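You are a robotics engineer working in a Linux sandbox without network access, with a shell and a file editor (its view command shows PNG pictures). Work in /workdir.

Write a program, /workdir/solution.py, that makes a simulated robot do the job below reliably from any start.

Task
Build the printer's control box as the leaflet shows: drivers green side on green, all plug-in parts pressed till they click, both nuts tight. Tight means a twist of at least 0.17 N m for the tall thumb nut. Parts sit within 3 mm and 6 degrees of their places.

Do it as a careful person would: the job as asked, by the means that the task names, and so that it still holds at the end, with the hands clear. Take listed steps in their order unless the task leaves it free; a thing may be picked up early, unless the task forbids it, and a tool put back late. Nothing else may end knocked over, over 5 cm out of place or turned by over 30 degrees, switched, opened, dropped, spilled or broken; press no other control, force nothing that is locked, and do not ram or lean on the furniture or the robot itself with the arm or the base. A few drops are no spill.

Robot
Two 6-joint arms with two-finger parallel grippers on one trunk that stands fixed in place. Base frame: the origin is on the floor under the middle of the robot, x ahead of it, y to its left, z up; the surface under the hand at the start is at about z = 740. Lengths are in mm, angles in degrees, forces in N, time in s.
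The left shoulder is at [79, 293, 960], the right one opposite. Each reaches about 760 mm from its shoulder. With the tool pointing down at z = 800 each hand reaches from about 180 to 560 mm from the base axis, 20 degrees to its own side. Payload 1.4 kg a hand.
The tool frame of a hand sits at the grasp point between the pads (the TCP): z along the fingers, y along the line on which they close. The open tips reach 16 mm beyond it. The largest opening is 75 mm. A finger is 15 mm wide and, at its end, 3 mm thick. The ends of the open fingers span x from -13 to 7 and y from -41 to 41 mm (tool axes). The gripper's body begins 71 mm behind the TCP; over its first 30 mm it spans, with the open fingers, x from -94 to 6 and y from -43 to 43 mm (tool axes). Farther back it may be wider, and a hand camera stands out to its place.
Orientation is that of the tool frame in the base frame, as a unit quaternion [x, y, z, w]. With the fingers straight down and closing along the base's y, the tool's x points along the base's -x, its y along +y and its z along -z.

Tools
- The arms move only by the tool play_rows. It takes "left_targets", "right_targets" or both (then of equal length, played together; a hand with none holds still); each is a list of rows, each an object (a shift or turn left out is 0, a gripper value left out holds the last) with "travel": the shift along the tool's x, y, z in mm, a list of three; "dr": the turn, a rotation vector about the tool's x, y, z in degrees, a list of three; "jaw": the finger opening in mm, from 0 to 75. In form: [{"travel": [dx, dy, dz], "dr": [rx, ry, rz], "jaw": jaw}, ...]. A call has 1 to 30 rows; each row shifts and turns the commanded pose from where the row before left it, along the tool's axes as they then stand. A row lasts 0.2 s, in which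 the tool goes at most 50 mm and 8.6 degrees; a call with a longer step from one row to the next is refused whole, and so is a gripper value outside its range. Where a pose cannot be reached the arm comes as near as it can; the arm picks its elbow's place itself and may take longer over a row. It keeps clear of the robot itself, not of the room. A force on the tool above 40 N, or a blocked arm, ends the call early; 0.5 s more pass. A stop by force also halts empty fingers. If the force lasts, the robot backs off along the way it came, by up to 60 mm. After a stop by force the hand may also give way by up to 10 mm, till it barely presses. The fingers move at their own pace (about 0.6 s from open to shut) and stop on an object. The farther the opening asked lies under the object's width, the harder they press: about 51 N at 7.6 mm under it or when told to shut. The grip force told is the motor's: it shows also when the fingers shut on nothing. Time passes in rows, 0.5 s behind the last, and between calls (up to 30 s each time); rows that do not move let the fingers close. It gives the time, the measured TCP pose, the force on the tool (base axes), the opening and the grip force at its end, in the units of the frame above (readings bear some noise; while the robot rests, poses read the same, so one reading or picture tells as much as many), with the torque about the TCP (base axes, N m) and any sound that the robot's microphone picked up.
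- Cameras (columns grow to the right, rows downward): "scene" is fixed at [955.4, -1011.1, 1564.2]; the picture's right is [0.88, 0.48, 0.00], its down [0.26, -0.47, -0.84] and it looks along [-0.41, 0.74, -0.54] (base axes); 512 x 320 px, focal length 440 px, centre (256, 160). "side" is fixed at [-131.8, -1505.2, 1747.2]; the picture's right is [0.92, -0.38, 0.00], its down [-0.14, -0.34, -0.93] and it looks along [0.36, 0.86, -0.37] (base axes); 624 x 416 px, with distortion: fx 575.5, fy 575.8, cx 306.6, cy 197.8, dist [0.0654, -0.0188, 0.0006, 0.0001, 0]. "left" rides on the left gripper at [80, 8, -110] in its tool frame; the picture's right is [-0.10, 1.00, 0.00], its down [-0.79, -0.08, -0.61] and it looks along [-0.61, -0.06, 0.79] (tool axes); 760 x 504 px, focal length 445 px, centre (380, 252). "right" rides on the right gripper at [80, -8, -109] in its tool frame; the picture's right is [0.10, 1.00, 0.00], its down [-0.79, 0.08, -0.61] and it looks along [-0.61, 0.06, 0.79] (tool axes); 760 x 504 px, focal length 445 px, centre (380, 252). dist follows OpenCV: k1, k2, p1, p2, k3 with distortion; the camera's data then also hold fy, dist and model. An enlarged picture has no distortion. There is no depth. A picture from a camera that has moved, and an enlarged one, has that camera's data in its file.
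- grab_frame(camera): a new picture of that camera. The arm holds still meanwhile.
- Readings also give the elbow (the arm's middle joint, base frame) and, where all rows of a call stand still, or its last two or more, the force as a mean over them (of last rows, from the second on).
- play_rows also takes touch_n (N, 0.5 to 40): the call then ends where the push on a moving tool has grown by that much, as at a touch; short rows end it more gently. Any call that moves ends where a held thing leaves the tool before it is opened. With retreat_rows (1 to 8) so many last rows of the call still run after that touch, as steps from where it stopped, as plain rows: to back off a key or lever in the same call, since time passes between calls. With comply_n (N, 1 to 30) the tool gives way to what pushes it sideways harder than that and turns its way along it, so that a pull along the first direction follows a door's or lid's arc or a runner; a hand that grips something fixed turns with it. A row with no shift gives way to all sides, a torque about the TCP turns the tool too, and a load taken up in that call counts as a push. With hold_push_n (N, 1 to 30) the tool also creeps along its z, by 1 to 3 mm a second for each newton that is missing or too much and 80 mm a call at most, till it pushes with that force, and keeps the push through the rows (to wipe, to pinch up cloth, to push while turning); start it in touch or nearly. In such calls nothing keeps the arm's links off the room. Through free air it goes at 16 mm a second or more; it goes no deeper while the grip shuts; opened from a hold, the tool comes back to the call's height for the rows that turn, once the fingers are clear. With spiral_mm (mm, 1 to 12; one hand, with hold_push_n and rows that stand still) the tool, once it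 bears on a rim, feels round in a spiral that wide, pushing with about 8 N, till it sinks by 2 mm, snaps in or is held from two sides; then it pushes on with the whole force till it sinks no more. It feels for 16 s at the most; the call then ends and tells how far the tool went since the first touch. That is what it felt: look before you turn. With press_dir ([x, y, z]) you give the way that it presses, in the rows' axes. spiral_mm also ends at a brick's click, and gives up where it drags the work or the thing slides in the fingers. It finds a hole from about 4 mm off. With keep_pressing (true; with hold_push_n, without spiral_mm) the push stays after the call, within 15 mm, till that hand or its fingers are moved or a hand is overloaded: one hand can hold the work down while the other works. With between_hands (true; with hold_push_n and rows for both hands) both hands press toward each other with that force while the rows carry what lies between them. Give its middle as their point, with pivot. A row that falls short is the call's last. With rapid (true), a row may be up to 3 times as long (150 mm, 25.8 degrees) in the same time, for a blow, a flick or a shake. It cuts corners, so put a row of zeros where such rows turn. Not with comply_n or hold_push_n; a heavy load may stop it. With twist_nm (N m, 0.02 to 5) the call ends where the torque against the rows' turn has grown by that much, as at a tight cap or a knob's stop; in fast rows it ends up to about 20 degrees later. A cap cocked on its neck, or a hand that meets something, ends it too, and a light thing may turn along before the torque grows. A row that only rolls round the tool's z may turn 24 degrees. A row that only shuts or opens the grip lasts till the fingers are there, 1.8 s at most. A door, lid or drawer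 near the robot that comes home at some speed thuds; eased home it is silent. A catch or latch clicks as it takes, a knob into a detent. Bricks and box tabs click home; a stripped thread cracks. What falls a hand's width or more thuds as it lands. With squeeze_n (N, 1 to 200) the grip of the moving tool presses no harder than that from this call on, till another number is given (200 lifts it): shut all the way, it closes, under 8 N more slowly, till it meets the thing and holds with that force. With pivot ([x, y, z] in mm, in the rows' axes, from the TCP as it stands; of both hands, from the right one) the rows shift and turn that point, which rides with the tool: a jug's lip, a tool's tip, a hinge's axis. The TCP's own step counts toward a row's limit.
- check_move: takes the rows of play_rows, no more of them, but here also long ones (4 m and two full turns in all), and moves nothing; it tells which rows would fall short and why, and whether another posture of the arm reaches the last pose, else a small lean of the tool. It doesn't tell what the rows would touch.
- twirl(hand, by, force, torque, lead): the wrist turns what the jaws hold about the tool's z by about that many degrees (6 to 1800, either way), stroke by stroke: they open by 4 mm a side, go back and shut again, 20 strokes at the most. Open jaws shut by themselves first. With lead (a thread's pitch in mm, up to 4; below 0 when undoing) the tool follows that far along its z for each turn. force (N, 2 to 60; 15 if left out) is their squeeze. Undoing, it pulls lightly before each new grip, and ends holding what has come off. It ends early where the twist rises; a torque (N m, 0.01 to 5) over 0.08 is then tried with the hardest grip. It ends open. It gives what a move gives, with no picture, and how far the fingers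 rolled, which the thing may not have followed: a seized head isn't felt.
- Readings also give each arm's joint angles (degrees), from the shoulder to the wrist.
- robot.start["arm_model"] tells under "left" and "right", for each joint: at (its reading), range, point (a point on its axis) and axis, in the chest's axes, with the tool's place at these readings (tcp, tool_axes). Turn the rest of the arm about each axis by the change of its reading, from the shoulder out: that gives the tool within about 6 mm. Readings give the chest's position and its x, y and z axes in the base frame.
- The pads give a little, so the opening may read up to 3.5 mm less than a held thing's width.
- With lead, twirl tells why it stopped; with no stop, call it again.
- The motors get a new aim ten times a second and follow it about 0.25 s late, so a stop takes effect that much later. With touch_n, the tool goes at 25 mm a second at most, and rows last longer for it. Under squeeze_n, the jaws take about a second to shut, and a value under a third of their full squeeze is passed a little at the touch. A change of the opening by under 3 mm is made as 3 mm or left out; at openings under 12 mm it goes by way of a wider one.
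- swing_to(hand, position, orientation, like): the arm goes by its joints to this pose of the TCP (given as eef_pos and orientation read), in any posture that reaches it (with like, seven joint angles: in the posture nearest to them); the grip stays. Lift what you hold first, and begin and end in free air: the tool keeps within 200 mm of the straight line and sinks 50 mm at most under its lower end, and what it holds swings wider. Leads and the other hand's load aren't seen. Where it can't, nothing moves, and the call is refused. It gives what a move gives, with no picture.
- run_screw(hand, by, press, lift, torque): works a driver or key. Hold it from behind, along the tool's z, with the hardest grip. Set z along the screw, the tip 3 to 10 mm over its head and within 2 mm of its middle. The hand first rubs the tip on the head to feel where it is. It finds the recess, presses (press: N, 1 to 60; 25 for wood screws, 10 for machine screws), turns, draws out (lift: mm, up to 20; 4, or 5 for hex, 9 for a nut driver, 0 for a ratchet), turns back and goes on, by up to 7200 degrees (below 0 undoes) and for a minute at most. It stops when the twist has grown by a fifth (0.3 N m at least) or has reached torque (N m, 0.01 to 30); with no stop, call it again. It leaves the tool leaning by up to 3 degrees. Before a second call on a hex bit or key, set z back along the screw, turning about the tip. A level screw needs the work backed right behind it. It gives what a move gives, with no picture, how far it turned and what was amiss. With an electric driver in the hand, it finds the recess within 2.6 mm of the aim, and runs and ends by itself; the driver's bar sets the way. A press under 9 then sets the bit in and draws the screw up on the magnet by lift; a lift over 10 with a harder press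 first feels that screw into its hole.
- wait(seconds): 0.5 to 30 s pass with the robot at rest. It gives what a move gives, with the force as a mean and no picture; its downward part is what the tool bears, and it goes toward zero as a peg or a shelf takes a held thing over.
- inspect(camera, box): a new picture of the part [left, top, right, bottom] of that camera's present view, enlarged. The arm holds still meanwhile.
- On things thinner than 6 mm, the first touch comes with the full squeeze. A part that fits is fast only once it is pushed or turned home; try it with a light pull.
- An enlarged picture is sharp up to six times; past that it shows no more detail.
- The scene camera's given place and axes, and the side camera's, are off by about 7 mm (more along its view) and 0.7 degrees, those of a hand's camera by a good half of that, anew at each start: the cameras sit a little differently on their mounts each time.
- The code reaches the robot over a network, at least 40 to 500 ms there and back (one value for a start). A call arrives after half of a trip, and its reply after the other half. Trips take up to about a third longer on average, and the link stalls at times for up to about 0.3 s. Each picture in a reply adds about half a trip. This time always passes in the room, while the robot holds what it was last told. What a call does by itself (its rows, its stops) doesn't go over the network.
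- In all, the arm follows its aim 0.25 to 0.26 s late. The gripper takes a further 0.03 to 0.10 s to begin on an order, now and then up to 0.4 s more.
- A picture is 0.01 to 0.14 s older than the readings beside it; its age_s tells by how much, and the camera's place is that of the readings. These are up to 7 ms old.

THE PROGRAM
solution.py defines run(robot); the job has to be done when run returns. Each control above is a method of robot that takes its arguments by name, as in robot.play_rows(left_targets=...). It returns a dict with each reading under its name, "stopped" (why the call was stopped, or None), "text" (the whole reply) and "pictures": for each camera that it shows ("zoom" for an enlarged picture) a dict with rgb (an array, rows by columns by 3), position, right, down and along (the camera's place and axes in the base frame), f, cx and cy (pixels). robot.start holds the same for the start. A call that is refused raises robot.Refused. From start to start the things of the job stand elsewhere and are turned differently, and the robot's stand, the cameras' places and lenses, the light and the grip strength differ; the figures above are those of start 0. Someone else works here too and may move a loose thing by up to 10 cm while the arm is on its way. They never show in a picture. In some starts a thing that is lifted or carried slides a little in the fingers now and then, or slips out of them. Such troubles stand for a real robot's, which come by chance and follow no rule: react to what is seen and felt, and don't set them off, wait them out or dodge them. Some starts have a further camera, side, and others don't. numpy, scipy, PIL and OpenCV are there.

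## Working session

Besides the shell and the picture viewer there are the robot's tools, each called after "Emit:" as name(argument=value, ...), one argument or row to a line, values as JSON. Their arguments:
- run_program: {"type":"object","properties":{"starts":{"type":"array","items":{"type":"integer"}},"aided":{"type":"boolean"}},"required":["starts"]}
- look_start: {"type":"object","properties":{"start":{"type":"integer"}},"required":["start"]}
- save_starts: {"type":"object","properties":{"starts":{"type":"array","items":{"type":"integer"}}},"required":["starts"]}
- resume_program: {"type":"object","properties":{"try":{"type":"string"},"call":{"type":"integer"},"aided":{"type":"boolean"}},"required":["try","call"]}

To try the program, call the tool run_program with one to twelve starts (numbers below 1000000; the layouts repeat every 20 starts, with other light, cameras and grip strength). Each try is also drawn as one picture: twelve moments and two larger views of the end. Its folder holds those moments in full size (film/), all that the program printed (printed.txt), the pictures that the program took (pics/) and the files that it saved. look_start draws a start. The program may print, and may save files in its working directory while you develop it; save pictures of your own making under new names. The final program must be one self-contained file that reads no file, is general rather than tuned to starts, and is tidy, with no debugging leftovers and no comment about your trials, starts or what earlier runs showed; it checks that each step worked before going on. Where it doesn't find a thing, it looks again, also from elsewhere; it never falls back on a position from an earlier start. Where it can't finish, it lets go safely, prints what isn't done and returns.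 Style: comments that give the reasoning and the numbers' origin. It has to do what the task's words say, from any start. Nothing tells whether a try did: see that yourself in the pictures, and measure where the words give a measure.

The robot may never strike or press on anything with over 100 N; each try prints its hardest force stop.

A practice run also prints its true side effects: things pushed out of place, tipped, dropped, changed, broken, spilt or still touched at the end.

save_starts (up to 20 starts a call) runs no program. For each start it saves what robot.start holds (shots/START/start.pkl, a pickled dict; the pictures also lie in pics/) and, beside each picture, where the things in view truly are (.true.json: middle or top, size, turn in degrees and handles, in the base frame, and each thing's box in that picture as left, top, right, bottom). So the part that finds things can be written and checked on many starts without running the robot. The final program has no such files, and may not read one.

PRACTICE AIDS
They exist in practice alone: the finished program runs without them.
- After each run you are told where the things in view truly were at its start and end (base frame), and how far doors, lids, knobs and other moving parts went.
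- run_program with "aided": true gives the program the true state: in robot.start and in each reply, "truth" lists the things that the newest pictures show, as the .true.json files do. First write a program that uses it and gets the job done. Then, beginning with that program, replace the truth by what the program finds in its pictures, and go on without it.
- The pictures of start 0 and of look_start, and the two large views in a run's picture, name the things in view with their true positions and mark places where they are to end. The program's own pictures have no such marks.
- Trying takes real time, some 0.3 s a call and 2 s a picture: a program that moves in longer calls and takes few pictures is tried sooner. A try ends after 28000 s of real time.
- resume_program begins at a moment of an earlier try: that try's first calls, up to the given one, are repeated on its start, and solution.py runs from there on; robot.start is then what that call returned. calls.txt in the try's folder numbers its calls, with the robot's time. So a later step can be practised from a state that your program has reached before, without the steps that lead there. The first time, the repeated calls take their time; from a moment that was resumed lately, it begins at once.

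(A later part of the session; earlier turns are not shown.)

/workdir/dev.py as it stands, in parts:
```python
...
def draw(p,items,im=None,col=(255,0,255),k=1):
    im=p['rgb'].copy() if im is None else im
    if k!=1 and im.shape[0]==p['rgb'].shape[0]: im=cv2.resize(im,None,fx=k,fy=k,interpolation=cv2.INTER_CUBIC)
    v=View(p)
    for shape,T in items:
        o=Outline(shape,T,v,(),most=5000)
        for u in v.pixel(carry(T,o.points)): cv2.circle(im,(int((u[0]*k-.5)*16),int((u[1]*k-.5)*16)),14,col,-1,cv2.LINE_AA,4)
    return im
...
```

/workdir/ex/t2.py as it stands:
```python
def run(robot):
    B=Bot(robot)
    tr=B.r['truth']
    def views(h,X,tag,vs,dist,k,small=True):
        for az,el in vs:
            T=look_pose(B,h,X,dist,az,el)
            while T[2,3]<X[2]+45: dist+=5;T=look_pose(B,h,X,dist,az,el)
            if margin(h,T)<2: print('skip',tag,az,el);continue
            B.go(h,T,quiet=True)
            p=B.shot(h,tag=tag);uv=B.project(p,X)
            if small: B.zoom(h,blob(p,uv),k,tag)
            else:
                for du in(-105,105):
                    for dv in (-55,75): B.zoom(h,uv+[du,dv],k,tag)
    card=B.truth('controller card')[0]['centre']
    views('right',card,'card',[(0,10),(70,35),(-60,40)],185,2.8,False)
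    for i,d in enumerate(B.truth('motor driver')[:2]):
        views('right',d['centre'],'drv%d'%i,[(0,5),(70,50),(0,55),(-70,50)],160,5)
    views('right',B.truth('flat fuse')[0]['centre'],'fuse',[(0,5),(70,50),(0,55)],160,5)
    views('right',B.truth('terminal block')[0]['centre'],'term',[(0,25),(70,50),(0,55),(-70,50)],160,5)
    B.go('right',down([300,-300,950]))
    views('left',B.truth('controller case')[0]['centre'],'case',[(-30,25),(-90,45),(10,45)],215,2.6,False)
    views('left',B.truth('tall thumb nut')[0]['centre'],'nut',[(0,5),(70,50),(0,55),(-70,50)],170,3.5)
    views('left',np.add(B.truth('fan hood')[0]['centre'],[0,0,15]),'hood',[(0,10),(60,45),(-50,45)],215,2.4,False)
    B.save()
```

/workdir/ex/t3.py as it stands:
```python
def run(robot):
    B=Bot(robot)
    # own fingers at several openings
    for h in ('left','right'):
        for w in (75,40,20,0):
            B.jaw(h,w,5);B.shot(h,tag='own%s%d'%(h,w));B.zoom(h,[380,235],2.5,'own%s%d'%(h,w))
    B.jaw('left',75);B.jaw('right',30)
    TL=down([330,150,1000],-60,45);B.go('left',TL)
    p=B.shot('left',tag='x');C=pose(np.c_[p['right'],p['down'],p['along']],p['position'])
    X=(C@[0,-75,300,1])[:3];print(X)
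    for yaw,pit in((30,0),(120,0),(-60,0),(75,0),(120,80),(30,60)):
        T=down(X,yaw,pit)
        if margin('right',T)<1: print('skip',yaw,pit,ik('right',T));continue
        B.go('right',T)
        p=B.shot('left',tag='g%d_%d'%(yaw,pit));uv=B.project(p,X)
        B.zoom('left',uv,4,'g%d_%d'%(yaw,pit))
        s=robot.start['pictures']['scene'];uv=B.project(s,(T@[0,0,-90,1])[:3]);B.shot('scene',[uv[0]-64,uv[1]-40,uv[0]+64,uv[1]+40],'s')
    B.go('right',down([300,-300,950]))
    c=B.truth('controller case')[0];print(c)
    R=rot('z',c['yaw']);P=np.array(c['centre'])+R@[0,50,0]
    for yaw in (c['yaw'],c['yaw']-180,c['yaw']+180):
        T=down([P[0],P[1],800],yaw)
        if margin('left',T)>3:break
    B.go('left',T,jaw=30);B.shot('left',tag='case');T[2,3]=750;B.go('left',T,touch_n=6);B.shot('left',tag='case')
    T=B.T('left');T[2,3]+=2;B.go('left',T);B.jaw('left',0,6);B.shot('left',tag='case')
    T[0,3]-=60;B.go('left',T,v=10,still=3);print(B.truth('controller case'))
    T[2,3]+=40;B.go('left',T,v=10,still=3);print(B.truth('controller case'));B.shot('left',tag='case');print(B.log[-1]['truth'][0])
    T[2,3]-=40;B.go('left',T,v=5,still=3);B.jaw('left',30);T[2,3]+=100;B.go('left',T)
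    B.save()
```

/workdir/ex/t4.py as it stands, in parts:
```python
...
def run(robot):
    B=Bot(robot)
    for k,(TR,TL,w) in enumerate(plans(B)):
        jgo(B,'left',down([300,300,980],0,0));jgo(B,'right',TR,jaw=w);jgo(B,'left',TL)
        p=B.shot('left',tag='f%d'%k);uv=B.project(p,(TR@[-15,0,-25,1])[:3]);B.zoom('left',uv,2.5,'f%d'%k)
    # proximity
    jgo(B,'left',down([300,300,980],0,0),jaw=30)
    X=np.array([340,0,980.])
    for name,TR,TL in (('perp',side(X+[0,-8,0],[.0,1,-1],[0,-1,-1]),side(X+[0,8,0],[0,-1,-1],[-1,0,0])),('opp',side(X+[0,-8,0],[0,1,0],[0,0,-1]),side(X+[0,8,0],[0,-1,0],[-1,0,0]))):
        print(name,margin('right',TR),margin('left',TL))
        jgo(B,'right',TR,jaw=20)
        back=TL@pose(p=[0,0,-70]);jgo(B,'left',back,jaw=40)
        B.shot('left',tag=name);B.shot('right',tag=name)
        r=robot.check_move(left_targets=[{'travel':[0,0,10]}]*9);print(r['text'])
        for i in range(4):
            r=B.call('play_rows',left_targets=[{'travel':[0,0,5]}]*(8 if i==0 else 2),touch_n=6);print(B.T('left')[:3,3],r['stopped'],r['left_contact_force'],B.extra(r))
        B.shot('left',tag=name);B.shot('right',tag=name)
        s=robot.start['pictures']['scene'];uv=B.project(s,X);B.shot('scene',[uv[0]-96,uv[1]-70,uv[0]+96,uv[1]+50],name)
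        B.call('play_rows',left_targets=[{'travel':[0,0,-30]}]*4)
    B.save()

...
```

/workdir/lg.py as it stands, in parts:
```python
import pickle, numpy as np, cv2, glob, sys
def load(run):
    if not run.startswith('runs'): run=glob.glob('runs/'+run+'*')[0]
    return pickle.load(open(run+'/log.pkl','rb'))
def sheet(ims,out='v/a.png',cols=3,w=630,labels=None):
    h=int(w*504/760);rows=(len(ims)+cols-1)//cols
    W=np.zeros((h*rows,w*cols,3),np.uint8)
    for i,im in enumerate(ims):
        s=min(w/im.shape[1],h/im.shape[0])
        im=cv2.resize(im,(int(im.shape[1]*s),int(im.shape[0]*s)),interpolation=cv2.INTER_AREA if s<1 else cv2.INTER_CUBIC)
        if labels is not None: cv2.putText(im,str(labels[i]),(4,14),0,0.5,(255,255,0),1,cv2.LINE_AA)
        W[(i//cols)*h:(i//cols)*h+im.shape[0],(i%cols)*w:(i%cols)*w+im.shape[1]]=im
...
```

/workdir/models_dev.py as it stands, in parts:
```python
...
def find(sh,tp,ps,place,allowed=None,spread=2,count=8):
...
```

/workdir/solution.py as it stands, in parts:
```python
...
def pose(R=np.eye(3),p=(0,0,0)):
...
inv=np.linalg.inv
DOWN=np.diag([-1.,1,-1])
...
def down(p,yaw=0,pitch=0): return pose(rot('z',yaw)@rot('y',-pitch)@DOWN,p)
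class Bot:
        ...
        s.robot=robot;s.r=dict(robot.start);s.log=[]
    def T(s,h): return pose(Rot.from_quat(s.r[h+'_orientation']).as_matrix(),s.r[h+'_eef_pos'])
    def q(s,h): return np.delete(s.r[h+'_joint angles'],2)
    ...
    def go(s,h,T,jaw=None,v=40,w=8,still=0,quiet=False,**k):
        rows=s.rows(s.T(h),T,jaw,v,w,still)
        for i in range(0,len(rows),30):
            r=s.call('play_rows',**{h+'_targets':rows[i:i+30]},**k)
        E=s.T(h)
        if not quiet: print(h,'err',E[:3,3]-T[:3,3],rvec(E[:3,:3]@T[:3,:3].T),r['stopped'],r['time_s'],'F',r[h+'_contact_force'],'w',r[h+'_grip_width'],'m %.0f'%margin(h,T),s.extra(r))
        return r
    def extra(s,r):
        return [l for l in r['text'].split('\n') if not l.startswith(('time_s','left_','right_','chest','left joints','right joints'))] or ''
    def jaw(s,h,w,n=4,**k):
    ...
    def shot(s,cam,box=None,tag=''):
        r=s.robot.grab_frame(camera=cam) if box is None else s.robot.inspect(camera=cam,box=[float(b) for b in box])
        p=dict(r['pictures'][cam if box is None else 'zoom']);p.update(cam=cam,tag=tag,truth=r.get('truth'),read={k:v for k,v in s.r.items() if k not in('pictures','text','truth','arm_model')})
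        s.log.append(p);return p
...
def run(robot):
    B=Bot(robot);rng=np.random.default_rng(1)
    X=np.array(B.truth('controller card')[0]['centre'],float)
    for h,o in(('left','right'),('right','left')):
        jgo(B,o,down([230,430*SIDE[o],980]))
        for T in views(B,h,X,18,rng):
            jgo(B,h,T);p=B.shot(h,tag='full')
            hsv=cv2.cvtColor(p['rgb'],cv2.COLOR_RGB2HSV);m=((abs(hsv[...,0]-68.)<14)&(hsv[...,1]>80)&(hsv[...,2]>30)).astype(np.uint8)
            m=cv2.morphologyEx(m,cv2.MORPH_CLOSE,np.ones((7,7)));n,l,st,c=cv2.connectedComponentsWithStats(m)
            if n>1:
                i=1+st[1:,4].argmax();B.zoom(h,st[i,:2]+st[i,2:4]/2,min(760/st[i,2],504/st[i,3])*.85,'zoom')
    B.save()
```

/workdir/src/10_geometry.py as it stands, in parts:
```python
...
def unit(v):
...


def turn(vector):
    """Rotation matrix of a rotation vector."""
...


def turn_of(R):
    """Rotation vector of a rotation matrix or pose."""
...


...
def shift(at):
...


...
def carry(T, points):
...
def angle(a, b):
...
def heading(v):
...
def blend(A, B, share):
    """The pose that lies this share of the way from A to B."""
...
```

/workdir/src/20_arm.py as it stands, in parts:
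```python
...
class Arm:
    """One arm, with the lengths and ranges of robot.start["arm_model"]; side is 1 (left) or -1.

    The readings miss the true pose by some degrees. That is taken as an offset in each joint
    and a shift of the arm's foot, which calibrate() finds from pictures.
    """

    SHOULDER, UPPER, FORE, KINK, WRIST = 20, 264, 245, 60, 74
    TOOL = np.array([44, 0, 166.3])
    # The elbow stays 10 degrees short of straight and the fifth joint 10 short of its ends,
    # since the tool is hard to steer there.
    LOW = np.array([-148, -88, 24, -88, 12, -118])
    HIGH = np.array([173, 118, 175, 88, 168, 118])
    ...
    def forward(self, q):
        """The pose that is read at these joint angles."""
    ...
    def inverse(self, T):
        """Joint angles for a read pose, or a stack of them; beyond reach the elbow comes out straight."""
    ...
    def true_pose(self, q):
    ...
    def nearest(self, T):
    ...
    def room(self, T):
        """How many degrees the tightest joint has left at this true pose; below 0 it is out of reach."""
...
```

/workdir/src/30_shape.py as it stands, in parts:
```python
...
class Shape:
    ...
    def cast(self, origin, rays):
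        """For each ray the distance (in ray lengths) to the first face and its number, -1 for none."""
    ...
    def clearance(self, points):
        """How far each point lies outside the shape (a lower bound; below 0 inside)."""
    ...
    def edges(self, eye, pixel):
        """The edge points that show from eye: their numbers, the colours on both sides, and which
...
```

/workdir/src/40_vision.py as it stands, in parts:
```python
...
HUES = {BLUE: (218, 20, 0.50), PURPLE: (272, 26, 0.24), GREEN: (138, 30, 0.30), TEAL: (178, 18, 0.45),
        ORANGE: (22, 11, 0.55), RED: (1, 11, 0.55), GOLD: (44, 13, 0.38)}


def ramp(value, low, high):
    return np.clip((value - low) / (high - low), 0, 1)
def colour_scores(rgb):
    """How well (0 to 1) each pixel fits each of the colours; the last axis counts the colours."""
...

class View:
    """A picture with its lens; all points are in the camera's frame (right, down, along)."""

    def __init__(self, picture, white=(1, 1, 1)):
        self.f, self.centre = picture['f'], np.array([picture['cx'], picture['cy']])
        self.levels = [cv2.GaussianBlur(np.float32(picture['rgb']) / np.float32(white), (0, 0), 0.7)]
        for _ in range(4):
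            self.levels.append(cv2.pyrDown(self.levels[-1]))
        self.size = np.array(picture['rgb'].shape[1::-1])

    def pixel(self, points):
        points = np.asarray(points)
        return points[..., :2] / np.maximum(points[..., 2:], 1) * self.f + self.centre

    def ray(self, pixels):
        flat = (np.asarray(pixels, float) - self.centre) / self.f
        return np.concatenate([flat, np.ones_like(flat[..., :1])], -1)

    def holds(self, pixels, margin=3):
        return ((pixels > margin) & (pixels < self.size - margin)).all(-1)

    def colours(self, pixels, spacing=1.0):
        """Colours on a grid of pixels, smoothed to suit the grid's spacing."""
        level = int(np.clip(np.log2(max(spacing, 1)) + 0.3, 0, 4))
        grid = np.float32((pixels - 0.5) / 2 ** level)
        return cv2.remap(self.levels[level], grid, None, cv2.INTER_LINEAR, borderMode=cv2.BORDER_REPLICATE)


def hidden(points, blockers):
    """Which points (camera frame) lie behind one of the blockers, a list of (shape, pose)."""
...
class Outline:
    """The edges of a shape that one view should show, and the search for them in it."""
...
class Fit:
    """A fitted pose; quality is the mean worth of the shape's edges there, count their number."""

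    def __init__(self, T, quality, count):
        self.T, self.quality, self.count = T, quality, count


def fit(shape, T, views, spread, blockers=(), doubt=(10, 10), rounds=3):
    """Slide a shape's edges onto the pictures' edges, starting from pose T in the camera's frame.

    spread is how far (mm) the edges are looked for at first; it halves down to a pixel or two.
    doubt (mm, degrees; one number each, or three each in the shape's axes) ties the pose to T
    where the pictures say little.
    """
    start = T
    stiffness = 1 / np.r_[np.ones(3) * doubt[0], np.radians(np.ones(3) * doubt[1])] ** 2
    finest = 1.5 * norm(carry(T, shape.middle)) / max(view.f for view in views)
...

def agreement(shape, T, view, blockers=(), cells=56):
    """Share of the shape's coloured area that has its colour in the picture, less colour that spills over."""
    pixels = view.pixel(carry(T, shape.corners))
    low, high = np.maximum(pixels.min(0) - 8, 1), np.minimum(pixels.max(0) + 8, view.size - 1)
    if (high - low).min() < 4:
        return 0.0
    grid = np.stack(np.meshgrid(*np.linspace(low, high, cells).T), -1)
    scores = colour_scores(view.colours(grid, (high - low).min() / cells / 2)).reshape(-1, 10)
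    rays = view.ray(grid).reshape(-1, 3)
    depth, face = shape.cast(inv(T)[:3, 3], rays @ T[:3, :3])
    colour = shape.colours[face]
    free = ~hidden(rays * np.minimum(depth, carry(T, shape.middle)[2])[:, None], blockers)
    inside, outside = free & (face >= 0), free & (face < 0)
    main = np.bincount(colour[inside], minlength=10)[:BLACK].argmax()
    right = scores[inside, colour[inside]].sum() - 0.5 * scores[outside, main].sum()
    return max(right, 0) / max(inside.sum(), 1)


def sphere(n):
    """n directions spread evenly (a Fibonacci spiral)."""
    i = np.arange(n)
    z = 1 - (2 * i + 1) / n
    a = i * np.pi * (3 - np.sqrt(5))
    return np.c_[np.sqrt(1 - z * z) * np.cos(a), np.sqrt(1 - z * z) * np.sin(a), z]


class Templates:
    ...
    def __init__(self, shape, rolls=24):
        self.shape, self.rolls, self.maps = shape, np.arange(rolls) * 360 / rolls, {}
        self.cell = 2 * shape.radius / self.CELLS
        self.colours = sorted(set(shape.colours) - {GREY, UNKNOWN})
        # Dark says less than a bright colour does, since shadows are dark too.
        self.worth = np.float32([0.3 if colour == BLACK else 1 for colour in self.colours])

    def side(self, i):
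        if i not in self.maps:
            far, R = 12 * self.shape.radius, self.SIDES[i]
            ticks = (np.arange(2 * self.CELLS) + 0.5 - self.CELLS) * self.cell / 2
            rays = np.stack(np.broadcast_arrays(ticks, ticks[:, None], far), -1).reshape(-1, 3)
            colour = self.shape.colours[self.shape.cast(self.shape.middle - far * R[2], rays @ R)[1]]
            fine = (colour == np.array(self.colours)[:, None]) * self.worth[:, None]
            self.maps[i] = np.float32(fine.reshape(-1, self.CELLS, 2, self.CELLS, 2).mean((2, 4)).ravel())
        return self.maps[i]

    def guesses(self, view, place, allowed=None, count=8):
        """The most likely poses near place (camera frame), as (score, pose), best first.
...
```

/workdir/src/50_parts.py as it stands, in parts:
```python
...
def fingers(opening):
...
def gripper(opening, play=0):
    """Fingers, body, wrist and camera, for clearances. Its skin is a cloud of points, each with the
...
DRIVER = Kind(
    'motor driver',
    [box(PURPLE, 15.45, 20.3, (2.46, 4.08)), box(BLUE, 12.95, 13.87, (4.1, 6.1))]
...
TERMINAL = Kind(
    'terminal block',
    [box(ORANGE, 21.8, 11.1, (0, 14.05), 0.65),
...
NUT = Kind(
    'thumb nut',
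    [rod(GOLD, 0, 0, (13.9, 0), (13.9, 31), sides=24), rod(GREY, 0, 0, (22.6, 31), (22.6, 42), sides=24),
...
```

```bash
cd /workdir && python - <<'EOF'
s=open('src/40_vision.py').read()
a=s.index('def agreement(');b=s.index('def sphere(')
s=s[:a]+'''def overlay(shape, T, view, blockers=(), reach=0, cells=56):
    """Lay the shape's colours over the picture and slide them, by up to reach (mm), to where they agree best.

    Returns the pose there, and the share of the area that agrees, less colour that spills over.
    """
    pixels, middle = view.pixel(carry(T, shape.corners)), carry(T, shape.middle)
    low, high = np.maximum(pixels.min(0) - 8, 1), np.minimum(pixels.max(0) + 8, view.size - 1)
    if (high - low).min() < 16 or middle[2] < 20:
        return T, 0.0
    cell = np.sqrt(np.prod(high - low)) / cells
    n = int(reach * view.f / middle[2] / cell)
    grid = np.stack(np.meshgrid(*(a + cell * np.arange(-n, (b - a) // cell + 1 + n) for a, b in zip(low, high))), -1)
    scores = colour_scores(view.colours(grid, cell / 2))
    inner = grid[n:grid.shape[0] - n, n:grid.shape[1] - n]
    rays = view.ray(inner).reshape(-1, 3)
    depth, face = shape.cast(inv(T)[:3, 3], rays @ T[:3, :3])
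    free = ~hidden(rays * np.minimum(depth, middle[2])[:, None], blockers)
    paint = np.eye(10, dtype=np.float32)[shape.colours[face]] * free[:, None] * TELLING
    total = max(paint.sum(), 1)
    paint[free & (face < 0), paint.sum(0)[:BLACK].argmax()] = -0.5
    paint = paint.reshape(*inner.shape[:2], 10)
    match = sum(cv2.matchTemplate(scores[..., c], paint[..., c], cv2.TM_CCORR) for c in set(shape.colours)) / total
    slides = np.stack(np.meshgrid(*[np.arange(-n, n + 1)] * 2), -1).reshape(-1, 2)
    best = (match.ravel() - 0.03 * norm(slides, axis=1) / max(n, 1)).argmax()
    return shift([*slides[best] * cell * middle[2] / view.f, 0]) @ T, max(match.ravel()[best], 0)


def best_fit(shape, starts, views, blockers=(), doubt=(15, 15)):
    """The best of the fits from several starting poses, by edges and colours together."""
    fits = [fit(shape, T, views, max(1.5, 0.04 * shape.radius), blockers, doubt) for T in starts]
    for found in fits:
        found.agreement = overlay(shape, found.T, views[0], blockers)[1]
    return max(fits, key=lambda found: found.quality + found.agreement, default=Fit(np.eye(4), 0, 0))


def track(shape, T, views, blockers, reach, doubt):
    """Find a shape that is within reach (mm) of pose T and turned about as there."""
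    slid = overlay(shape, T, views[0], blockers, reach)[0]
    return best_fit(shape, [slid] if gap(slid, T)[0] < 0.7 else [slid, T], views, blockers, doubt)


'''+s[b:]
s=s.replace('''    """A fitted pose; quality is the mean worth of the shape's edges there, count their number."""

    def __init__(self, T, quality, count):
        self.T, self.quality, self.count = T, quality, count
''','''    """A fitted pose; quality is the mean worth of the shape's edges there, count their number."""

    def __init__(self, T, quality, count):
        self.T, self.quality, self.count, self.agreement = T, quality, count, 0

    def __bool__(self):
        return bool(self.quality > 0.22 and self.agreement > 0.4 and self.count > 20)
''')
s=s.replace('''        # Dark says less than a bright colour does, since shadows are dark too.
        self.worth = np.float32([0.3 if colour == BLACK else 1 for colour in self.colours])
''','').replace("* self.worth[:, None]","* TELLING[self.colours, None]")
s=s.replace('''GOLD: (44, 13, 0.38)}
''','''GOLD: (44, 13, 0.38)}
# Black and grey tell less than a bright colour does, since shadows and the table look like them.
TELLING = np.float32([1] * BLACK + [0.3, 0.3, 0])
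''')
s=s.replace('''class View:''','''def white_of(rgb):
    """A camera's colour cast, from the nearly grey pixels (table, boards, walls) of one of its pictures."""
    pixels = np.float32(rgb[::4, ::4]).reshape(-1, 3)
    pixels = pixels[(pixels.min(1) > 0.7 * pixels.max(1)) & (pixels.max(1) > 50) & (pixels.max(1) < 245)]
    return np.median(pixels / pixels.mean(1, keepdims=True), axis=0) if len(pixels) else np.ones(3)


class View:''')
s=s.replace("def __init__(self, picture, white=(1, 1, 1)):","def __init__(self, picture, white):")
open('src/40_vision.py','w').write(s)
EOF
sed -i 's/v=View(p)/v=View(p,(1,1,1))/' dev.py
cat > src/60_hand.py <<'EOF'


# ---------------------------------------------------------------------------
# A hand: its motions and its camera
# ---------------------------------------------------------------------------

class Trouble(Exception):
    """A step has gone wrong; it may be tried again."""


class Part:
    """A thing that has been found, with its pose in the base frame."""

    def __init__(self, kind, T):
        self.kind, self.T = kind, T
        self.failed, self.rests_on = [], None

    @property
    def middle(self):
        return carry(self.T, self.kind.shape.middle)

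    @property
    def corners(self):
        return carry(self.T, self.kind.bulk.corners)


class Bench:
    """The robot's latest readings, and what is known of the table."""

    def __init__(self, robot):
        self.robot, self.readings, self.parts = robot, dict(robot.start), []
        self.hands = [Hand(self, 'left', 1), Hand(self, 'right', -1)]
        self.hands[0].other, self.hands[1].other = self.hands[1], self.hands[0]
        self.front = 500

    def call(self, control, **arguments):
        reply = getattr(self.robot, control)(**arguments)
        self.readings.update(reply)
        return reply

    def add(self, part):
        self.parts.append(part)
        self.front = max(self.front, part.corners[:, 0].max() + 20)

    def overstep(self, points):
        """How far points pass into the leaflet, which stands behind all parts and leans back by 20 degrees."""
        return (points[..., 0] - 0.36 * (points[..., 2] - TABLE)).max(-1) - self.front


# The tool's attitudes from which the camera is tried: any heading, and leaning up to 40 degrees.
ATTITUDES = np.array([turn(yaw * Z) @ turn(pitch * Y) @ turn(lean * X) @ DOWN for yaw in range(0, 360, 20)
                      for pitch in (-40, -20, 0, 20, 40) for lean in (-20, 0, 20)])


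def stack(turns, places):
    poses = np.tile(np.eye(4), (len(turns), 1, 1))
    poses[:, :3, :3], poses[:, :3, 3] = turns, places
    return poses


def carry_each(poses, points):
    return points @ poses[:, :3, :3].transpose(0, 2, 1) + poses[:, None, :3, 3]


class Hand:
    # The lowest point of hand and load travels this far above the table: over the parts and the bin's rim.
    TRAVEL = 95

    def __init__(self, bench, name, side):
        self.bench, self.name, self.arm = bench, name, Arm(side)
        self.load = self.hold = self.other = None
        self.rest = pose(DOWN, [250, 440 * side, 970])
        picture = bench.readings['pictures'][name]
        axes = Rotation.from_matrix(np.c_[picture['right'], picture['down'], picture['along']]).as_matrix()
        self.mount = inv(self.reading) @ pose(axes, picture['position'])
        self.white = white_of(picture['rgb'])

    def read(self, what):
        return self.bench.readings[f'{self.name}_{what}']

    @property
    def reading(self):
        return pose(Rotation.from_quat(self.read('orientation')).as_matrix(), self.read('eef_pos'))

    @property
    def q(self):
        """The joints, from the pose: that is told more finely than they are."""
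        return self.arm.inverse(self.reading)

    @property
    def T(self):
        return self.arm.true_pose(self.q)

    @property
    def opening(self):
        return self.read('grip_width')

    @property
    def extent(self):
        """The corners of the hand and its load, in the tool's frame."""
        corners = gripper(round(self.opening)).corners
        return np.vstack([corners, carry(inv(self.hold.T), self.load.kind.bulk.corners)]) if self.load else corners

    # --- Motion

    def act(self, control, **arguments):
        """One call to the robot, after which the load must still be between the fingers."""
        before = self.opening
        reply = self.bench.call(control, **arguments)
        if self.load:
            self.load.T = self.T @ inv(self.hold.T)
            if self.opening < before - 1.5:
                raise Trouble(f'the {self.load.kind.name} slipped in the {self.name} hand')
        return reply

    def play(self, rows, **options):
        return self.act('play_rows', **{f'{self.name}_targets': rows}, **options)

    def follow(self, path, pace=35, **options):
        """Move through true poses, at most pace mm a row. A still row at the end lets the soft arm come to rest."""
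        rows, here = [], self.reading
        for T in path:
            there = self.arm.forward(self.arm.nearest(T))
            distance, degrees = gap(here, there)
            n = int(max(distance / pace, degrees / 8)) + 1
            poses = [blend(here, there, i / n) for i in range(n + 1)]
            steps = [inv(a) @ b for a, b in zip(poses, poses[1:])]
            rows += [{'travel': step[:3, 3].tolist(), 'dr': turn_of(step).tolist()} for step in steps]
            here = there
        rows.append({})
        for first in range(0, len(rows), 30):
            stopped = self.play(rows[first:first + 30], **options)['stopped']
            if stopped and 'touch_n' in options:
                return True
            if stopped:
                raise Trouble(f'the {self.name} hand was stopped: {stopped}')
        return False

    def settle(self, T, within=0.6, tries=4, pace=20):
        """Go straight to T. The soft joints leave the tool some millimetres off, so ask again for the rest."""
        for _ in range(tries):
            distance, degrees = gap(self.T, T)
            if distance < within and degrees < 1.2 * within:
                break
            self.follow([T], pace)

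    def kept_out(self, T, extent):
        """T, raised to the travelling height and drawn back from the leaflet as far as needed."""
        T = shift(max(0, TABLE + self.TRAVEL - carry(T, extent)[:, 2].min()) * Z) @ T
        return shift(-max(0, self.bench.overstep(carry(T, extent))) * X) @ T

    def travel(self, T):
        """Go anywhere: up, across and down. The TCP goes straight while the wrist turns joint by joint,
        which never runs into a joint's end. If the other hand is in the way, go round."""
        here, extent = self.T, self.extent
        own, other = gripper(round(self.opening)), gripper(round(self.other.opening))
        best = None
        for via in ([], [T @ shift(-90 * Z)], [self.rest, T @ shift(-90 * Z)]):
            ends, path = [self.kept_out(P, extent) for P in (here, *via, T)], []
            for A, B in zip(ends, ends[1:]):
                a, b = self.arm.nearest(A), self.arm.nearest(B)
                for share in np.linspace(0, 1, int(max(np.abs(b - a).max() / 7, gap(A, B)[0] / 33)) + 2):
                    P = pose(self.arm.true_pose(a + share * (b - a)), blend(A, B, share)[:3, 3])
                    path.append(self.kept_out(P, extent))
            points = carry_each(inv(self.other.T) @ np.array(path), np.vstack([own.skin, extent]))
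            clear = other.clearance(points.reshape(-1, 3)).min()
            if best is None or clear > best[0] + 5:
                best = clear, path
            if clear > 25:
                break
        self.follow(best[1] + [T])

    def withdraw(self):
        if gap(self.T, self.rest)[0] > 30:
            self.travel(self.rest)

    def set_jaws(self, opening):
        """Changes under 3 mm aren't made as asked, so they are left out."""
        if abs(opening - self.opening) >= 3 or opening == 0:
            self.play([{'jaw': float(min(opening, 75))}])

    # --- Camera

    @property
    def eye(self):
        return self.T @ self.mount

    def photo(self):
        return View(self.bench.call('grab_frame', camera=self.name)['pictures'][self.name], self.white)

    def zoom(self, points, margin):
        """An enlarged picture of these points (base frame), with a margin in mm."""
        points = carry(inv(self.eye), points)
        size = np.array(self.bench.robot.start['pictures'][self.name]['rgb'].shape[1::-1])
        f = self.bench.robot.start['pictures'][self.name]['f']
        pixels = points[:, :2] / np.maximum(points[:, 2:], 20) * f + size / 2
        low, high = (np.clip(a, 0, size) for a in (pixels.min(0), pixels.max(0)))
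        half = size / 2 * np.clip(((high - low + 2 * margin * f / points[:, 2].mean()) / size).max(), 1 / 6, 1)
        middle = np.clip((low + high) / 2, half, size - half)
        reply = self.bench.call('inspect', camera=self.name, box=np.r_[middle - half, middle + half].tolist())
        return View(reply['pictures']['zoom'], self.white)

    def blockers(self, part=None):
        """What may hide a part from this camera, as (shape, pose in the camera's frame)."""
        back = inv(self.eye)
        found = [(fingers(round(self.opening)), inv(self.mount))]
        if part and part is self.other.load:
            found.append((fingers(round(self.other.opening)), back @ part.T @ self.other.hold.T))
        return found + [(other.kind.shape, back @ other.T) for other in self.bench.parts if part and other is not part
                        and norm(other.middle - part.middle) < other.kind.shape.radius + part.kind.shape.radius + 40]

    def measure(self, part, reach, doubt, views=None):
        """Correct a part's pose from a picture; reach (mm) and doubt (mm, degrees) say how far off it may be.

        Returns the fit, which is false if the part doesn't show there.
        """
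        views = views or [self.zoom(part.corners, reach + 2)]
        found = track(part.kind.shape, inv(self.eye) @ part.T, views, self.blockers(part), reach, doubt)
        if found:
            part.T = self.eye @ found.T
            if part is self.load:
                self.hold.T = inv(self.mount @ found.T)
        return found

    def viewpoints(self, target, distance, height=TRAVEL):
        """The safe poses in which the camera looks at target, 15 degrees above its axis, clear of the fingers."""
        aim = carry(self.mount, distance * unit([0, -0.27, 1]))
        poses = stack(ATTITUDES, target - ATTITUDES @ aim)
        points = carry_each(poses, self.extent)
        return poses[(self.arm.room(poses) > 6) & (points[..., 2].min(1) > TABLE + height) & (self.bench.overstep(points) < 0)]
EOF
cat > src/70_search.py <<'EOF'


# ---------------------------------------------------------------------------
# Finding the parts, and calibrating the arms on the way
# ---------------------------------------------------------------------------

# The part of the table that the hands can serve, as cells 30 mm apart.
CELLS = np.array(list(itertools.product(range(220, 700, 30), range(-500, 660, 30), [TABLE + 10])), float)


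def spots(hand, view, kind):
    """Where patches of the kind's colours and size lie (base frame), apart from the parts that are known."""
    mask = np.uint8(colour_scores(view.levels[0])[..., kind.colours].sum(-1) > 0.5)
    for part in hand.bench.parts:
        points = carry(inv(hand.eye), part.corners)
        if set(kind.colours) & set(part.kind.shape.colours) and points[:, 2].min() > 20:
            hull = cv2.convexHull(np.int32(view.pixel(points)))
            cv2.polylines(cv2.fillConvexPoly(mask, hull, 0), [hull], True, 0, 7)
    count, labels = cv2.connectedComponents(cv2.dilate(mask, np.ones((5, 5), np.uint8)))
    found = []
    for label in range(1, count):
        pixels = np.argwhere((labels == label) & (mask > 0))[:, ::-1]
        ray = hand.eye[:3, :3] @ view.ray(pixels.mean(0))
        depth = (TABLE + 6 + min(kind.shape.radius / 3, 20) - hand.eye[2, 3]) / min(ray[2], -0.1)
        place, area = hand.eye[:3, 3] + depth * ray, len(pixels) * (depth / view.f) ** 2
        if (kind.area[0] < area < kind.area[1] and view.holds(pixels.mean(0), 15)
                and norm((CELLS - place)[:, :2], axis=1).min() < 40):
            found.append((area, place))
    return [place for _, place in sorted(found, key=lambda item: -item[0])]


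def recognise(kind, view, place, up, blockers):
    """Fit a kind of part in any attitude near place (camera frame); the large parts lie right side up."""
    allowed = (lambda turns: turns[:, :, 2] @ up > 0.9) if kind.shape.radius > 50 else None
    starts = [T for _, T in kind.templates.guesses(view, place, allowed, 4 if allowed else 8)]
    found = best_fit(kind.shape, starts, [view], blockers)
    return best_fit(kind.shape, [found.T] + [found.T @ mimic for mimic in kind.mimics], [view], blockers)


def identify(hand, kind, place, slack=0):
    """Enlarge a spot; return the part that lies there, if its height is that of a thing on table or board."""
    size = kind.shape.radius * (1.7 if kind is CASE else 1.3)
    view = hand.zoom(place + np.vstack([np.eye(3), -np.eye(3)]) * size, 0.2 * size)
    back, part = inv(hand.eye), Part(kind, shift(place))
    if kind is CASE:
        found = recognise_case(view, back, hand.blockers())
    else:
        found = recognise(kind, view, carry(back, place), back[:3, 2], hand.blockers())
    part.T = hand.eye @ found.T
    if found and -12 - slack < part.corners[:, 2].min() - TABLE < 32 + slack and not any(
            other.kind is kind and norm(other.middle - part.middle) < 10 for other in hand.bench.parts):
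        return part
    return None


def recognise_case(view, back, blockers):
    """The case lies flat, so its yellow bar tells its pose but for the side on which the body lies."""
    mask = np.uint8(colour_scores(view.levels[0])[..., GOLD] > 0.5)
    count, labels, sizes, _ = cv2.connectedComponentsWithStats(mask)
    starts, eye = [], inv(back)
    for label in 1 + np.argsort(-sizes[1:, cv2.CC_STAT_AREA])[:2]:
        rays = view.ray(np.argwhere(labels == label)[:, ::-1]) @ back[:3, :3]
        bar = eye[:3, 3] + rays * ((TABLE + 10 - eye[2, 3]) / rays[:, 2:])
        along = np.linalg.svd(bar - bar.mean(0), full_matrices=False)[2][0]
        starts += [back @ pose(turn((heading(along) + yaw) * Z), bar.mean(0)) @ shift([0, 52.5, -10])
                   for yaw in (-2, 2, 178, 182)]
    return best_fit(CASE.shape, starts, [view], blockers, ((6, 6, 2), (0.3, 0.3, 4)))


def coverage(hand, poses):
    """For each tool pose, which cells its camera shows well: near, steeply, and not behind the fingers."""
    eyes = poses @ hand.mount
    x, y, z = carry_each(inv(eyes), CELLS).transpose(2, 0, 1)
    rays = CELLS - eyes[:, None, :3, 3]
    distance = norm(rays, axis=2)
    return (np.abs(x) < 0.78 * z) & (y > -0.5 * z) & (y < 0.05 * z) & (distance < 520) & (rays[..., 2] < -0.68 * distance)


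def survey(bench, wanted, near=None, views=14, slack=0):
    """Look over the table until the wanted numbers of parts are known, each time from the place that
    shows most of what has been seen least. With near, the cells around that point count most."""
    def missing():
        return [kind for kind, n in wanted.items() if sum(part.kind is kind for part in bench.parts) < n]

    worth, dismissed = np.ones(len(CELLS)), []
    if near is not None:
        worth = 0.02 + np.exp(-0.5 * (norm((CELLS - near)[:, :2], axis=1) / 120) ** 2)
    for _ in range(views):
        if not missing():
            break
        options = []
        for hand in (hand for hand in bench.hands if not hand.load):
            poses = np.vstack([hand.viewpoints(target, 370, 130)[i % 3::3] for i, target in enumerate(CELLS[::11])
                               if target[1] * hand.arm.side > -120])
            gains = coverage(hand, poses) @ worth * (1 - np.abs(hand.arm.joints(poses) - hand.q).max(1) / 900)
            options.append((gains.max(), poses[gains.argmax()], hand))
        _, T, hand = max(options, key=lambda option: option[0])
        hand.other.withdraw()
        hand.travel(T)
        worth[coverage(hand, hand.T[None])[0]] *= 0.1
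        view = hand.photo()
        for kind in missing():
            # Parts that touch make one spot, so the spots are told anew after each find.
            tried = []
            while kind in missing():
                places = [place for place in spots(hand, view, kind) if all(norm(place - other) > 5 for other in tried)
                          and sum(k is kind and norm(place - other) < 25 for k, other in dismissed) < 2]
                if not places:
                    break
                tried.append(places[0])
                part = identify(hand, kind, places[0], slack)
                if part:
                    bench.add(part)
                else:
                    dismissed.append((kind, places[0]))
    return missing()


def sight(hand, card, views=6):
    """Look at the card from postures as unlike as can be. The open fingers, which show in each
    picture, tell how the camera sits on the hand. Returns the sightings, for calibrate()."""
    hand.other.withdraw()
    hand.set_jaws(75)
    poses = np.vstack([hand.viewpoints(card.middle, distance, 120) for distance in (270, 330, 390)])
    joints, chosen = hand.arm.joints(poses), [hand.arm.room(poses).argmax()]
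    while len(chosen) < views:
        chosen.append(norm((joints[:, None] - joints[chosen]) / [1, 1, 1, 1, 1, 2], axis=2).min(1).argmax())
    seen, mounts = [], []
    for i in sorted(chosen, key=lambda i: abs(joints[i, 5] - 118 * np.sign(hand.q[5]))):
        hand.travel(poses[i])
        view = hand.photo()
        tool = fit(fingers(75), inv(hand.mount), [view], 8, doubt=(4, 0.4))
        mounts.append(hand.mount @ tool.T)
        for place in sorted(spots(hand, view, CARD), key=lambda place: norm(place - card.middle))[:1]:
            part = identify(hand, CARD, place, slack=40)
            if part:
                seen.append((hand.q, inv(hand.eye) @ part.T))
    middle = [np.median([turn_of(T) for T in mounts], axis=0), np.median([T[:3, 3] for T in mounts], axis=0)]
    hand.mount = inv(pose(turn(middle[0]), middle[1])) @ hand.mount
    return [(hand.arm, q, hand.mount @ T) for q, T in seen]


def calibrate_on_card(bench):
    """Both hands look at the card, the part with the most edges. Should it be moved meanwhile, begin again."""
    for _ in range(3):
        if survey(bench, {CARD: 1}, near=np.array([450, 0, TABLE]), slack=40):
            break
        card = bench.parts.pop()
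        sightings = [sight(hand, card) for hand in bench.hands]
        if min(map(len, sightings)) >= 4:
            good = np.split(calibrate(sum(sightings, [])) < 5, [len(sightings[0])])
            if min(map(sum, good)) >= 4:
                return
    raise Trouble('the card could not be seen well enough to calibrate the arms')
EOF
cat > devtail.py <<'EOF'


# ======================= development harness (never part of the final program) =======================
import pickle as _pk, time as _tm, os as _os, sys as _sys, traceback as _tb
np.set_printoptions(precision=1, suppress=True, linewidth=200)
_D = dict(n=0, log=None, bench=None, fits=[], t0=_tm.time(), truth={}, base=0)
def L(*a):
    if _D['log'] is None: _D['log'] = open('log.txt', 'w')
    b = _D['bench']
    print('%4d %6.0f' % (_D['n'], b.readings.get('time_s', 0) if b else 0), *a, file=_D['log'], flush=True)
KINDS = {k.name: k for k in (DRIVER, TERMINAL, FUSE, NUT, CARD, HOOD, CASE)}
_TN = {'motor driver': 'motor driver', 'terminal block': 'terminal block', 'fuse': 'flat fuse', 'thumb nut': 'tall thumb nut', 'card': 'controller card', 'hood': 'fan hood', 'case': 'controller case'}
_call0 = Bench.call
def _call(self, control, **a):
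    _D['bench'] = self; _D['n'] += 1
    r = _call0(self, control, **a)
    if r.get('truth') and control in ('grab_frame', 'inspect'): _D['truth'] = r['truth']
    if control in ('grab_frame', 'inspect'): _D['pic'] = (_D['n'], list(r['pictures'].values())[0])
    else:
        ex = [l for l in r['text'].split('\n') if l and not l.startswith(('time_s', 'left_', 'right_', 'chest', 'left joints', 'right joints', 'truth'))]
        h = a.get('hand') or ('left' if 'left_targets' in a else 'right')
        rows = a.get(h + '_targets', [])
        L('   .', control if control != 'play_rows' else '', h[0], len(rows), 'd', np.sum([x.get('travel', [0, 0, 0]) for x in rows] + [[0, 0, 0]], 0), [x['jaw'] for x in rows if 'jaw' in x] or '',
          {k: v for k, v in a.items() if 'targets' not in k and k != 'hand'} or '', 'at', np.array(r[h + '_eef_pos']), 'F', np.array(r[h + '_contact_force']), 'w', r[h + '_grip_width'], r['stopped'] or '', ' | '.join(ex)[:300])
    return r
Bench.call = _call
_view0 = View.__init__
def _view(self, picture, white):
    _view0(self, picture, white); self.n = _D['n']; self.rgb = picture['rgb']; self.meta = dict(n=_D['n'], f=picture['f'], cx=picture['cx'], cy=picture['cy'], white=white)
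View.__init__ = _view
def _sname(sh):
    for k in KINDS.values():
        if k.shape is sh: return k.name
    return ('fingers', round(2 * (np.abs(sh.corners[:, 1]).max() - 27.4)))
def _draw(tag, shape, F, view, blockers):
    im = view.rgb.copy()
    o = Outline(shape, F.T, view, blockers, 3000)
    for u in view.pixel(carry(F.T, o.points)): cv2.circle(im, (int((u[0] - .5) * 16), int((u[1] - .5) * 16)), 18, (255, 0, 255), -1, cv2.LINE_AA, 4)
    cv2.putText(im, '%d %s q%.2f a%.2f n%d' % (view.n, tag, F.quality, F.agreement, F.count), (5, 24), 0, .8, (255, 255, 0), 2, cv2.LINE_AA)
    _os.makedirs('fits', exist_ok=True); cv2.imwrite('fits/%04d_%s.jpg' % (view.n, tag.replace(' ', '_')), im[..., ::-1], [1, 85])
def _terr(kind, T):
    ts = [t for t in _D['truth'] if t['name'] == _TN[kind.name]]
    if not ts: return ''
    m = carry(T, kind.shape.middle); t = min(ts, key=lambda t: norm(m - t['centre']))
    return 'vs truth %s yaw %.0f/%.0f tilt %.0f/%.0f' % (m - t['centre'], heading(T[:3, 0]), t['yaw'], angle(T[:3, 2], Z), t['tilt'])
def _keep(fn, rec):
    with open('fits.pkl', 'ab') as f: _pk.dump((fn, rec), f)
_track0, _rec0, _case0, _meas0, _ident0 = track, recognise, recognise_case, Hand.measure, identify
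def track(shape, T, views, blockers, reach, doubt):
    F = _track0(shape, T, views, blockers, reach, doubt); _D['F'] = F
    _keep('track', dict(shape=_sname(shape), T=T, views=[v.meta for v in views], blockers=[(_sname(s), P) for s, P in blockers], reach=reach, doubt=doubt, out=F.T, q=F.quality, a=F.agreement))
    _draw(str(_sname(shape)), shape, F, views[0], blockers); return F
def recognise(kind, view, place, up, blockers):
    F = _rec0(kind, view, place, up, blockers); _D['F'] = F
    _keep('recognise', dict(shape=kind.name, views=[view.meta], place=place, up=up, blockers=[(_sname(s), P) for s, P in blockers], out=F.T, q=F.quality, a=F.agreement))
    _draw('new ' + kind.name, kind.shape, F, view, blockers); return F
def recognise_case(view, back, blockers):
    F = _case0(view, back, blockers); _D['F'] = F
    _keep('case', dict(shape='case', views=[view.meta], back=back, blockers=[(_sname(s), P) for s, P in blockers], out=F.T, q=F.quality, a=F.agreement))
    _draw('new case', CASE.shape, F, view, blockers); return F
def _meas(self, part, *a, **k):
    T0 = part.T; F = _meas0(self, part, *a, **k); P = self.eye @ F.T; m = part.kind.shape.middle
    L('measure', self.name[0], part.kind.name, 'OK' if F else 'BAD', 'q%.2f a%.2f n%d' % (F.quality, F.agreement, F.count), 'moved(tool)', self.T[:3, :3].T @ (carry(P, m) - carry(T0, m)), self.T[:3, :3].T @ turn_of(P @ inv(T0)), _terr(part.kind, P))
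    return F
Hand.measure = _meas
def identify(hand, kind, place, *a, **k):
    p = _ident0(hand, kind, place, *a, **k); F = _D['F']; P = hand.eye @ F.T
    L('identify', hand.name[0], kind.name, 'OK' if p else 'BAD', place, 'q%.2f a%.2f n%d' % (F.quality, F.agreement, F.count), 'low %.0f' % (carry(P, kind.bulk.corners)[:, 2].min() - TABLE), _terr(kind, P)); return p
_cal0 = calibrate
def calibrate(s):
    r = _cal0(s); L('calibrate', r, [(a.offsets, a.foot_shift) for a in dict.fromkeys(a for a, _, _ in s)]); return r
class _P(_pk.Pickler):
    def persistent_id(self, o):
        if isinstance(o, Kind): return ('kind', o.name)
        if o is _D['robot']: return ('robot', 0)
        if isinstance(o, type) and o.__name__ in ('Bench', 'Hand', 'Arm', 'Part', 'Grasp', 'Job'): return ('cls', o.__name__)
def _plain(o, memo):
    if id(o) in memo: return ('ref', memo[id(o)])
    if isinstance(o, Kind): return ('kind', o.name)
    if o is _D['robot']: return ('robot',)
    if type(o).__name__ in ('Bench', 'Hand', 'Arm', 'Part', 'Grasp', 'Job'):
        memo[id(o)] = k = len(memo); return ('obj', k, type(o).__name__, {a: _plain(v, memo) for a, v in o.__dict__.items() if a != 'readings'})
    if isinstance(o, (list, tuple)): return ('list', isinstance(o, tuple), [_plain(v, memo) for v in o])
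    if isinstance(o, dict): return ('dict', [(_plain(k, memo), _plain(v, memo)) for k, v in o.items()])
    return ('val', o)
def _rich(p, memo):
    t = p[0]
    if t == 'ref': return memo[p[1]]
    if t == 'kind': return KINDS[p[1]]
    if t == 'robot': return _D['robot']
    if t == 'obj':
        memo[p[1]] = o = object.__new__(globals()[p[2]])
        for a, v in p[3].items(): o.__dict__[a] = _rich(v, memo)
        return o
    if t == 'list': return (tuple if p[1] else list)(_rich(v, memo) for v in p[2])
    if t == 'dict': return {_rich(k, memo): _rich(v, memo) for k, v in p[1]}
    return p[1]
def checkpoint(o, tag=''):
    _os.makedirs('ck', exist_ok=True); b = _D['bench']
    _pk.dump((_D['n'], _plain(o, {}), {k: v for k, v in b.readings.items() if k not in ('pictures', 'truth')}), open('ck/%d.pkl' % _D['n'], 'wb')); L('== checkpoint', _D['n'], tag)
def restore(path):
    n, p, r = _pk.load(open(path, 'rb')); o = _rich(p, {}); b = o if isinstance(o, Bench) else o.bench
    b.readings = dict(r); b.readings.update(_D['robot'].start if _D['robot'] else {}); _D['n'] = n; _D['bench'] = b; return o
_print0 = print
EOF
cat > ex/s1.py <<'EOF'
def run(robot):
    _D['robot']=robot
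    bench=Bench(robot);m0=[h.mount for h in bench.hands]
    calibrate_on_card(bench)
    for h,m in zip(bench.hands,m0): L('mount',(h.mount-m)[:3,3],turn_of(inv(m)@h.mount),'white',h.white*100)
    miss=survey(bench,{CASE:1,CARD:1,HOOD:1,DRIVER:4,TERMINAL:1,FUSE:1,NUT:2})
    checkpoint(bench,'surveyed')
    print('missing',[k.name for k in miss],_D['n'],bench.readings['time_s'],round(_tm.time()-_D['t0']))
EOF
cat > mk.sh <<'EOF'
#!/bin/bash
# mk.sh [experiment]: builds solution.py from src (+ harness + experiment)
cd /workdir
if [ -z "$1" ]; then cat src/*.py > solution.py; else cat src/*.py devtail.py "$@" > solution.py; fi
python -m pyflakes solution.py 2>/dev/null | head; python -c "import ast;ast.parse(open('solution.py').read())"
EOF
chmod +x mk.sh; python - <<'EOF'
s=open('/workdir/src/60_hand.py').read()
s=s.replace("""        size = np.array(self.bench.robot.start['pictures'][self.name]['rgb'].shape[1::-1])
        f = self.bench.robot.start['pictures'][self.name]['f']
""","""        size, f = self.size, self.f
""").replace("""        self.white = white_of(picture['rgb'])
""","""        self.white, self.f, self.size = white_of(picture['rgb']), picture['f'], np.array(picture['rgb'].shape[1::-1])
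""")
open('/workdir/src/60_hand.py','w').write(s)
EOF
./mk.sh ex/s1.py
cat > fake.py <<'EOF'
"""A kinematic stand-in with blank pictures, to catch plain bugs and to time the planning."""
import pickle,numpy as np
class Fake:
    class Refused(Exception): pass
    def __init__(s,G,start=0):
        s.G=G;s.start=pickle.load(open(f'/workdir/shots/{start}/start.pkl','rb'));s.r={k:v for k,v in s.start.items() if k!='pictures'};s.r.update(text='',stopped=None)
    def play_rows(s,**k):
        G=s.G
        for h in('left','right'):
            T=G['pose'](G['Rotation'].from_quat(s.r[h+'_orientation']).as_matrix(),s.r[h+'_eef_pos'])
            rows=k.get(h+'_targets',[]);assert len(rows)<=30
            for r in rows:
                assert np.linalg.norm(r.get('travel',[0]))<=50 and np.linalg.norm(r.get('dr',[0]))<=8.6
                T=T@G['pose'](G['turn'](r.get('dr',[0,0,0])),r.get('travel',[0,0,0]));s.r['time_s']+=.2
                if 'jaw' in r:s.r[h+'_grip_width']=r['jaw']
            s.r[h+'_orientation']=G['Rotation'].from_matrix(T[:3,:3]).as_quat();s.r[h+'_eef_pos']=T[:3,3]
        return dict(s.r)
    def grab_frame(s,camera): return dict(s.r,pictures={camera:s.start['pictures'][camera]})
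    def inspect(s,camera,box): return dict(s.r,pictures={'zoom':s.start['pictures'][camera]})
EOF
mkdir -p /tmp/w && cd /tmp/w && export OMP_NUM_THREADS=1 && timeout 300 python -c "
import sys,time;sys.path.insert(0,'/workdir')
G={'__name__':'sol'};exec(compile(open('/workdir/solution.py').read(),'/workdir/solution.py','exec'),G)
from fake import Fake
t=time.time()
try: G['run'](Fake(G,2))
finally: print(time.time()-t)
" 2>&1 | tail -5; cut -c1-200 log.txt | head -30
```

```text
    ~~~~~~~~~~~~~~~~~^^^^^^^
  File "/workdir/solution.py", line 1109, in calibrate_on_card
    raise Trouble('the card could not be seen well enough to calibrate the arms')
sol.Trouble: the card could not be seen well enough to calibrate the arms
4.120757102966309
   1      1    .  r 5 d [ 35.5 -15.  -11.9]   at [ 250. -440.  970.] F [-1.   0.1  0.4] w 75.0  
   2      4    .  l 15 d [-129.3  -77.5   41.1]   at [366.3  55.8 972. ] F [ 0.  -0.5 -1.1] w 75.0  
   4      8    .  l 20 d [-24.8 -22.1  -5.7]   at [339.1  34.2 958.9] F [ 0.  -0.5 -1.1] w 75.0  
   6      9    .  l 7 d [-50.   -0.8 -58.9]   at [267.   12.3 979.3] F [ 0.  -0.5 -1.1] w 75.0  
   8     11    .  l 10 d [160.2 -14.2 110.1]   at [438.4 113.2 958.9] F [ 0.  -0.5 -1.1] w 75.0  
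  10     17    .  l 27 d [297.2 -43.   45.9]   at [250. 440. 970.] F [ 0.  -0.5 -1.1] w 75.0  
  11     20    .  r 18 d [  7.3 246.5 -11.6]   at [ 364.4 -208.5  981.6] F [-1.   0.1  0.4] w 75.0  
  13     24    .  r 18 d [ -24.5 -245.4   11.6]   at [ 250. -440.  970.] F [-1.   0.1  0.4] w 75.0  
  14     26    .  l 11 d [-100.    35.4  -13.6]   at [358.2 444.3 983.6] F [ 0.  -0.5 -1.1] w 75.0  
  16     30    .  l 19 d [-141.5  -32.3  -24.4]   at [371.1 287.9 958.9] F [ 0.  -0.5 -1.1] w 75.0  
  18     34    .  l 21 d [163.3 -19.4  26.9]   at [250. 440. 970.] F [ 0.  -0.5 -1.1] w 75.0  
  19     37    .  r 15 d [-158.8   50.2  -11.6]   at [ 373.2 -316.6  981.6] F [-1.   0.1  0.4] w 75.0  
  21     40    .  r 15 d [162.6 -36.2  11.6]   at [ 250. -440.  970.] F [-1.   0.1  0.4] w 75.0  
  22     44    .  l 17 d [-77.9  65.2  10.4]   at [354.7 459.9 958.9] F [ 0.  -0.5 -1.1] w 75.0  
  24     46    .  l 14 d [-307.1   16.6 -137.5]   at [398.3 112.3 972. ] F [ 0.  -0.5 -1.1] w 75.0  
  26     51    .  l 25 d [307.6  73.7 -11.6]   at [250. 440. 970.] F [ 0.  -0.5 -1.1] w 75.0  
  27     55    .  r 19 d [-144.6  -92.7  -32. ]   at [ 438.6 -420.6  989. ] F [-1.   0.1  0.4] w 75.0  
  29     59    .  r 19 d [135.5 105.3  33. ]   at [ 250. -440.  970.] F [-1.   0.1  0.4] w 75.0  
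  30     65    .  l 30 d [-359.3   17.4  -63.8]   at [450.3  11.7 968.2] F [ 0.  -0.5 -1.1] w 75.0  
  31     66    .  l 7 d [-12.   80.1  -1.3]   at [484.8 -62.1 967.9] F [ 0.  -0.5 -1.1] w 75.0  
  33     70    .  l 18 d [ 257.8 -310.   215.6]   at [478.9 416.5 967.9] F [ 0.  -0.5 -1.1] w 75.0  
  35     73    .  l 15 d [-280.3   72.1 -196.3]   at [320.7  85.5 990.2] F [ 0.  -0.5 -1.1] w 75.0  
```

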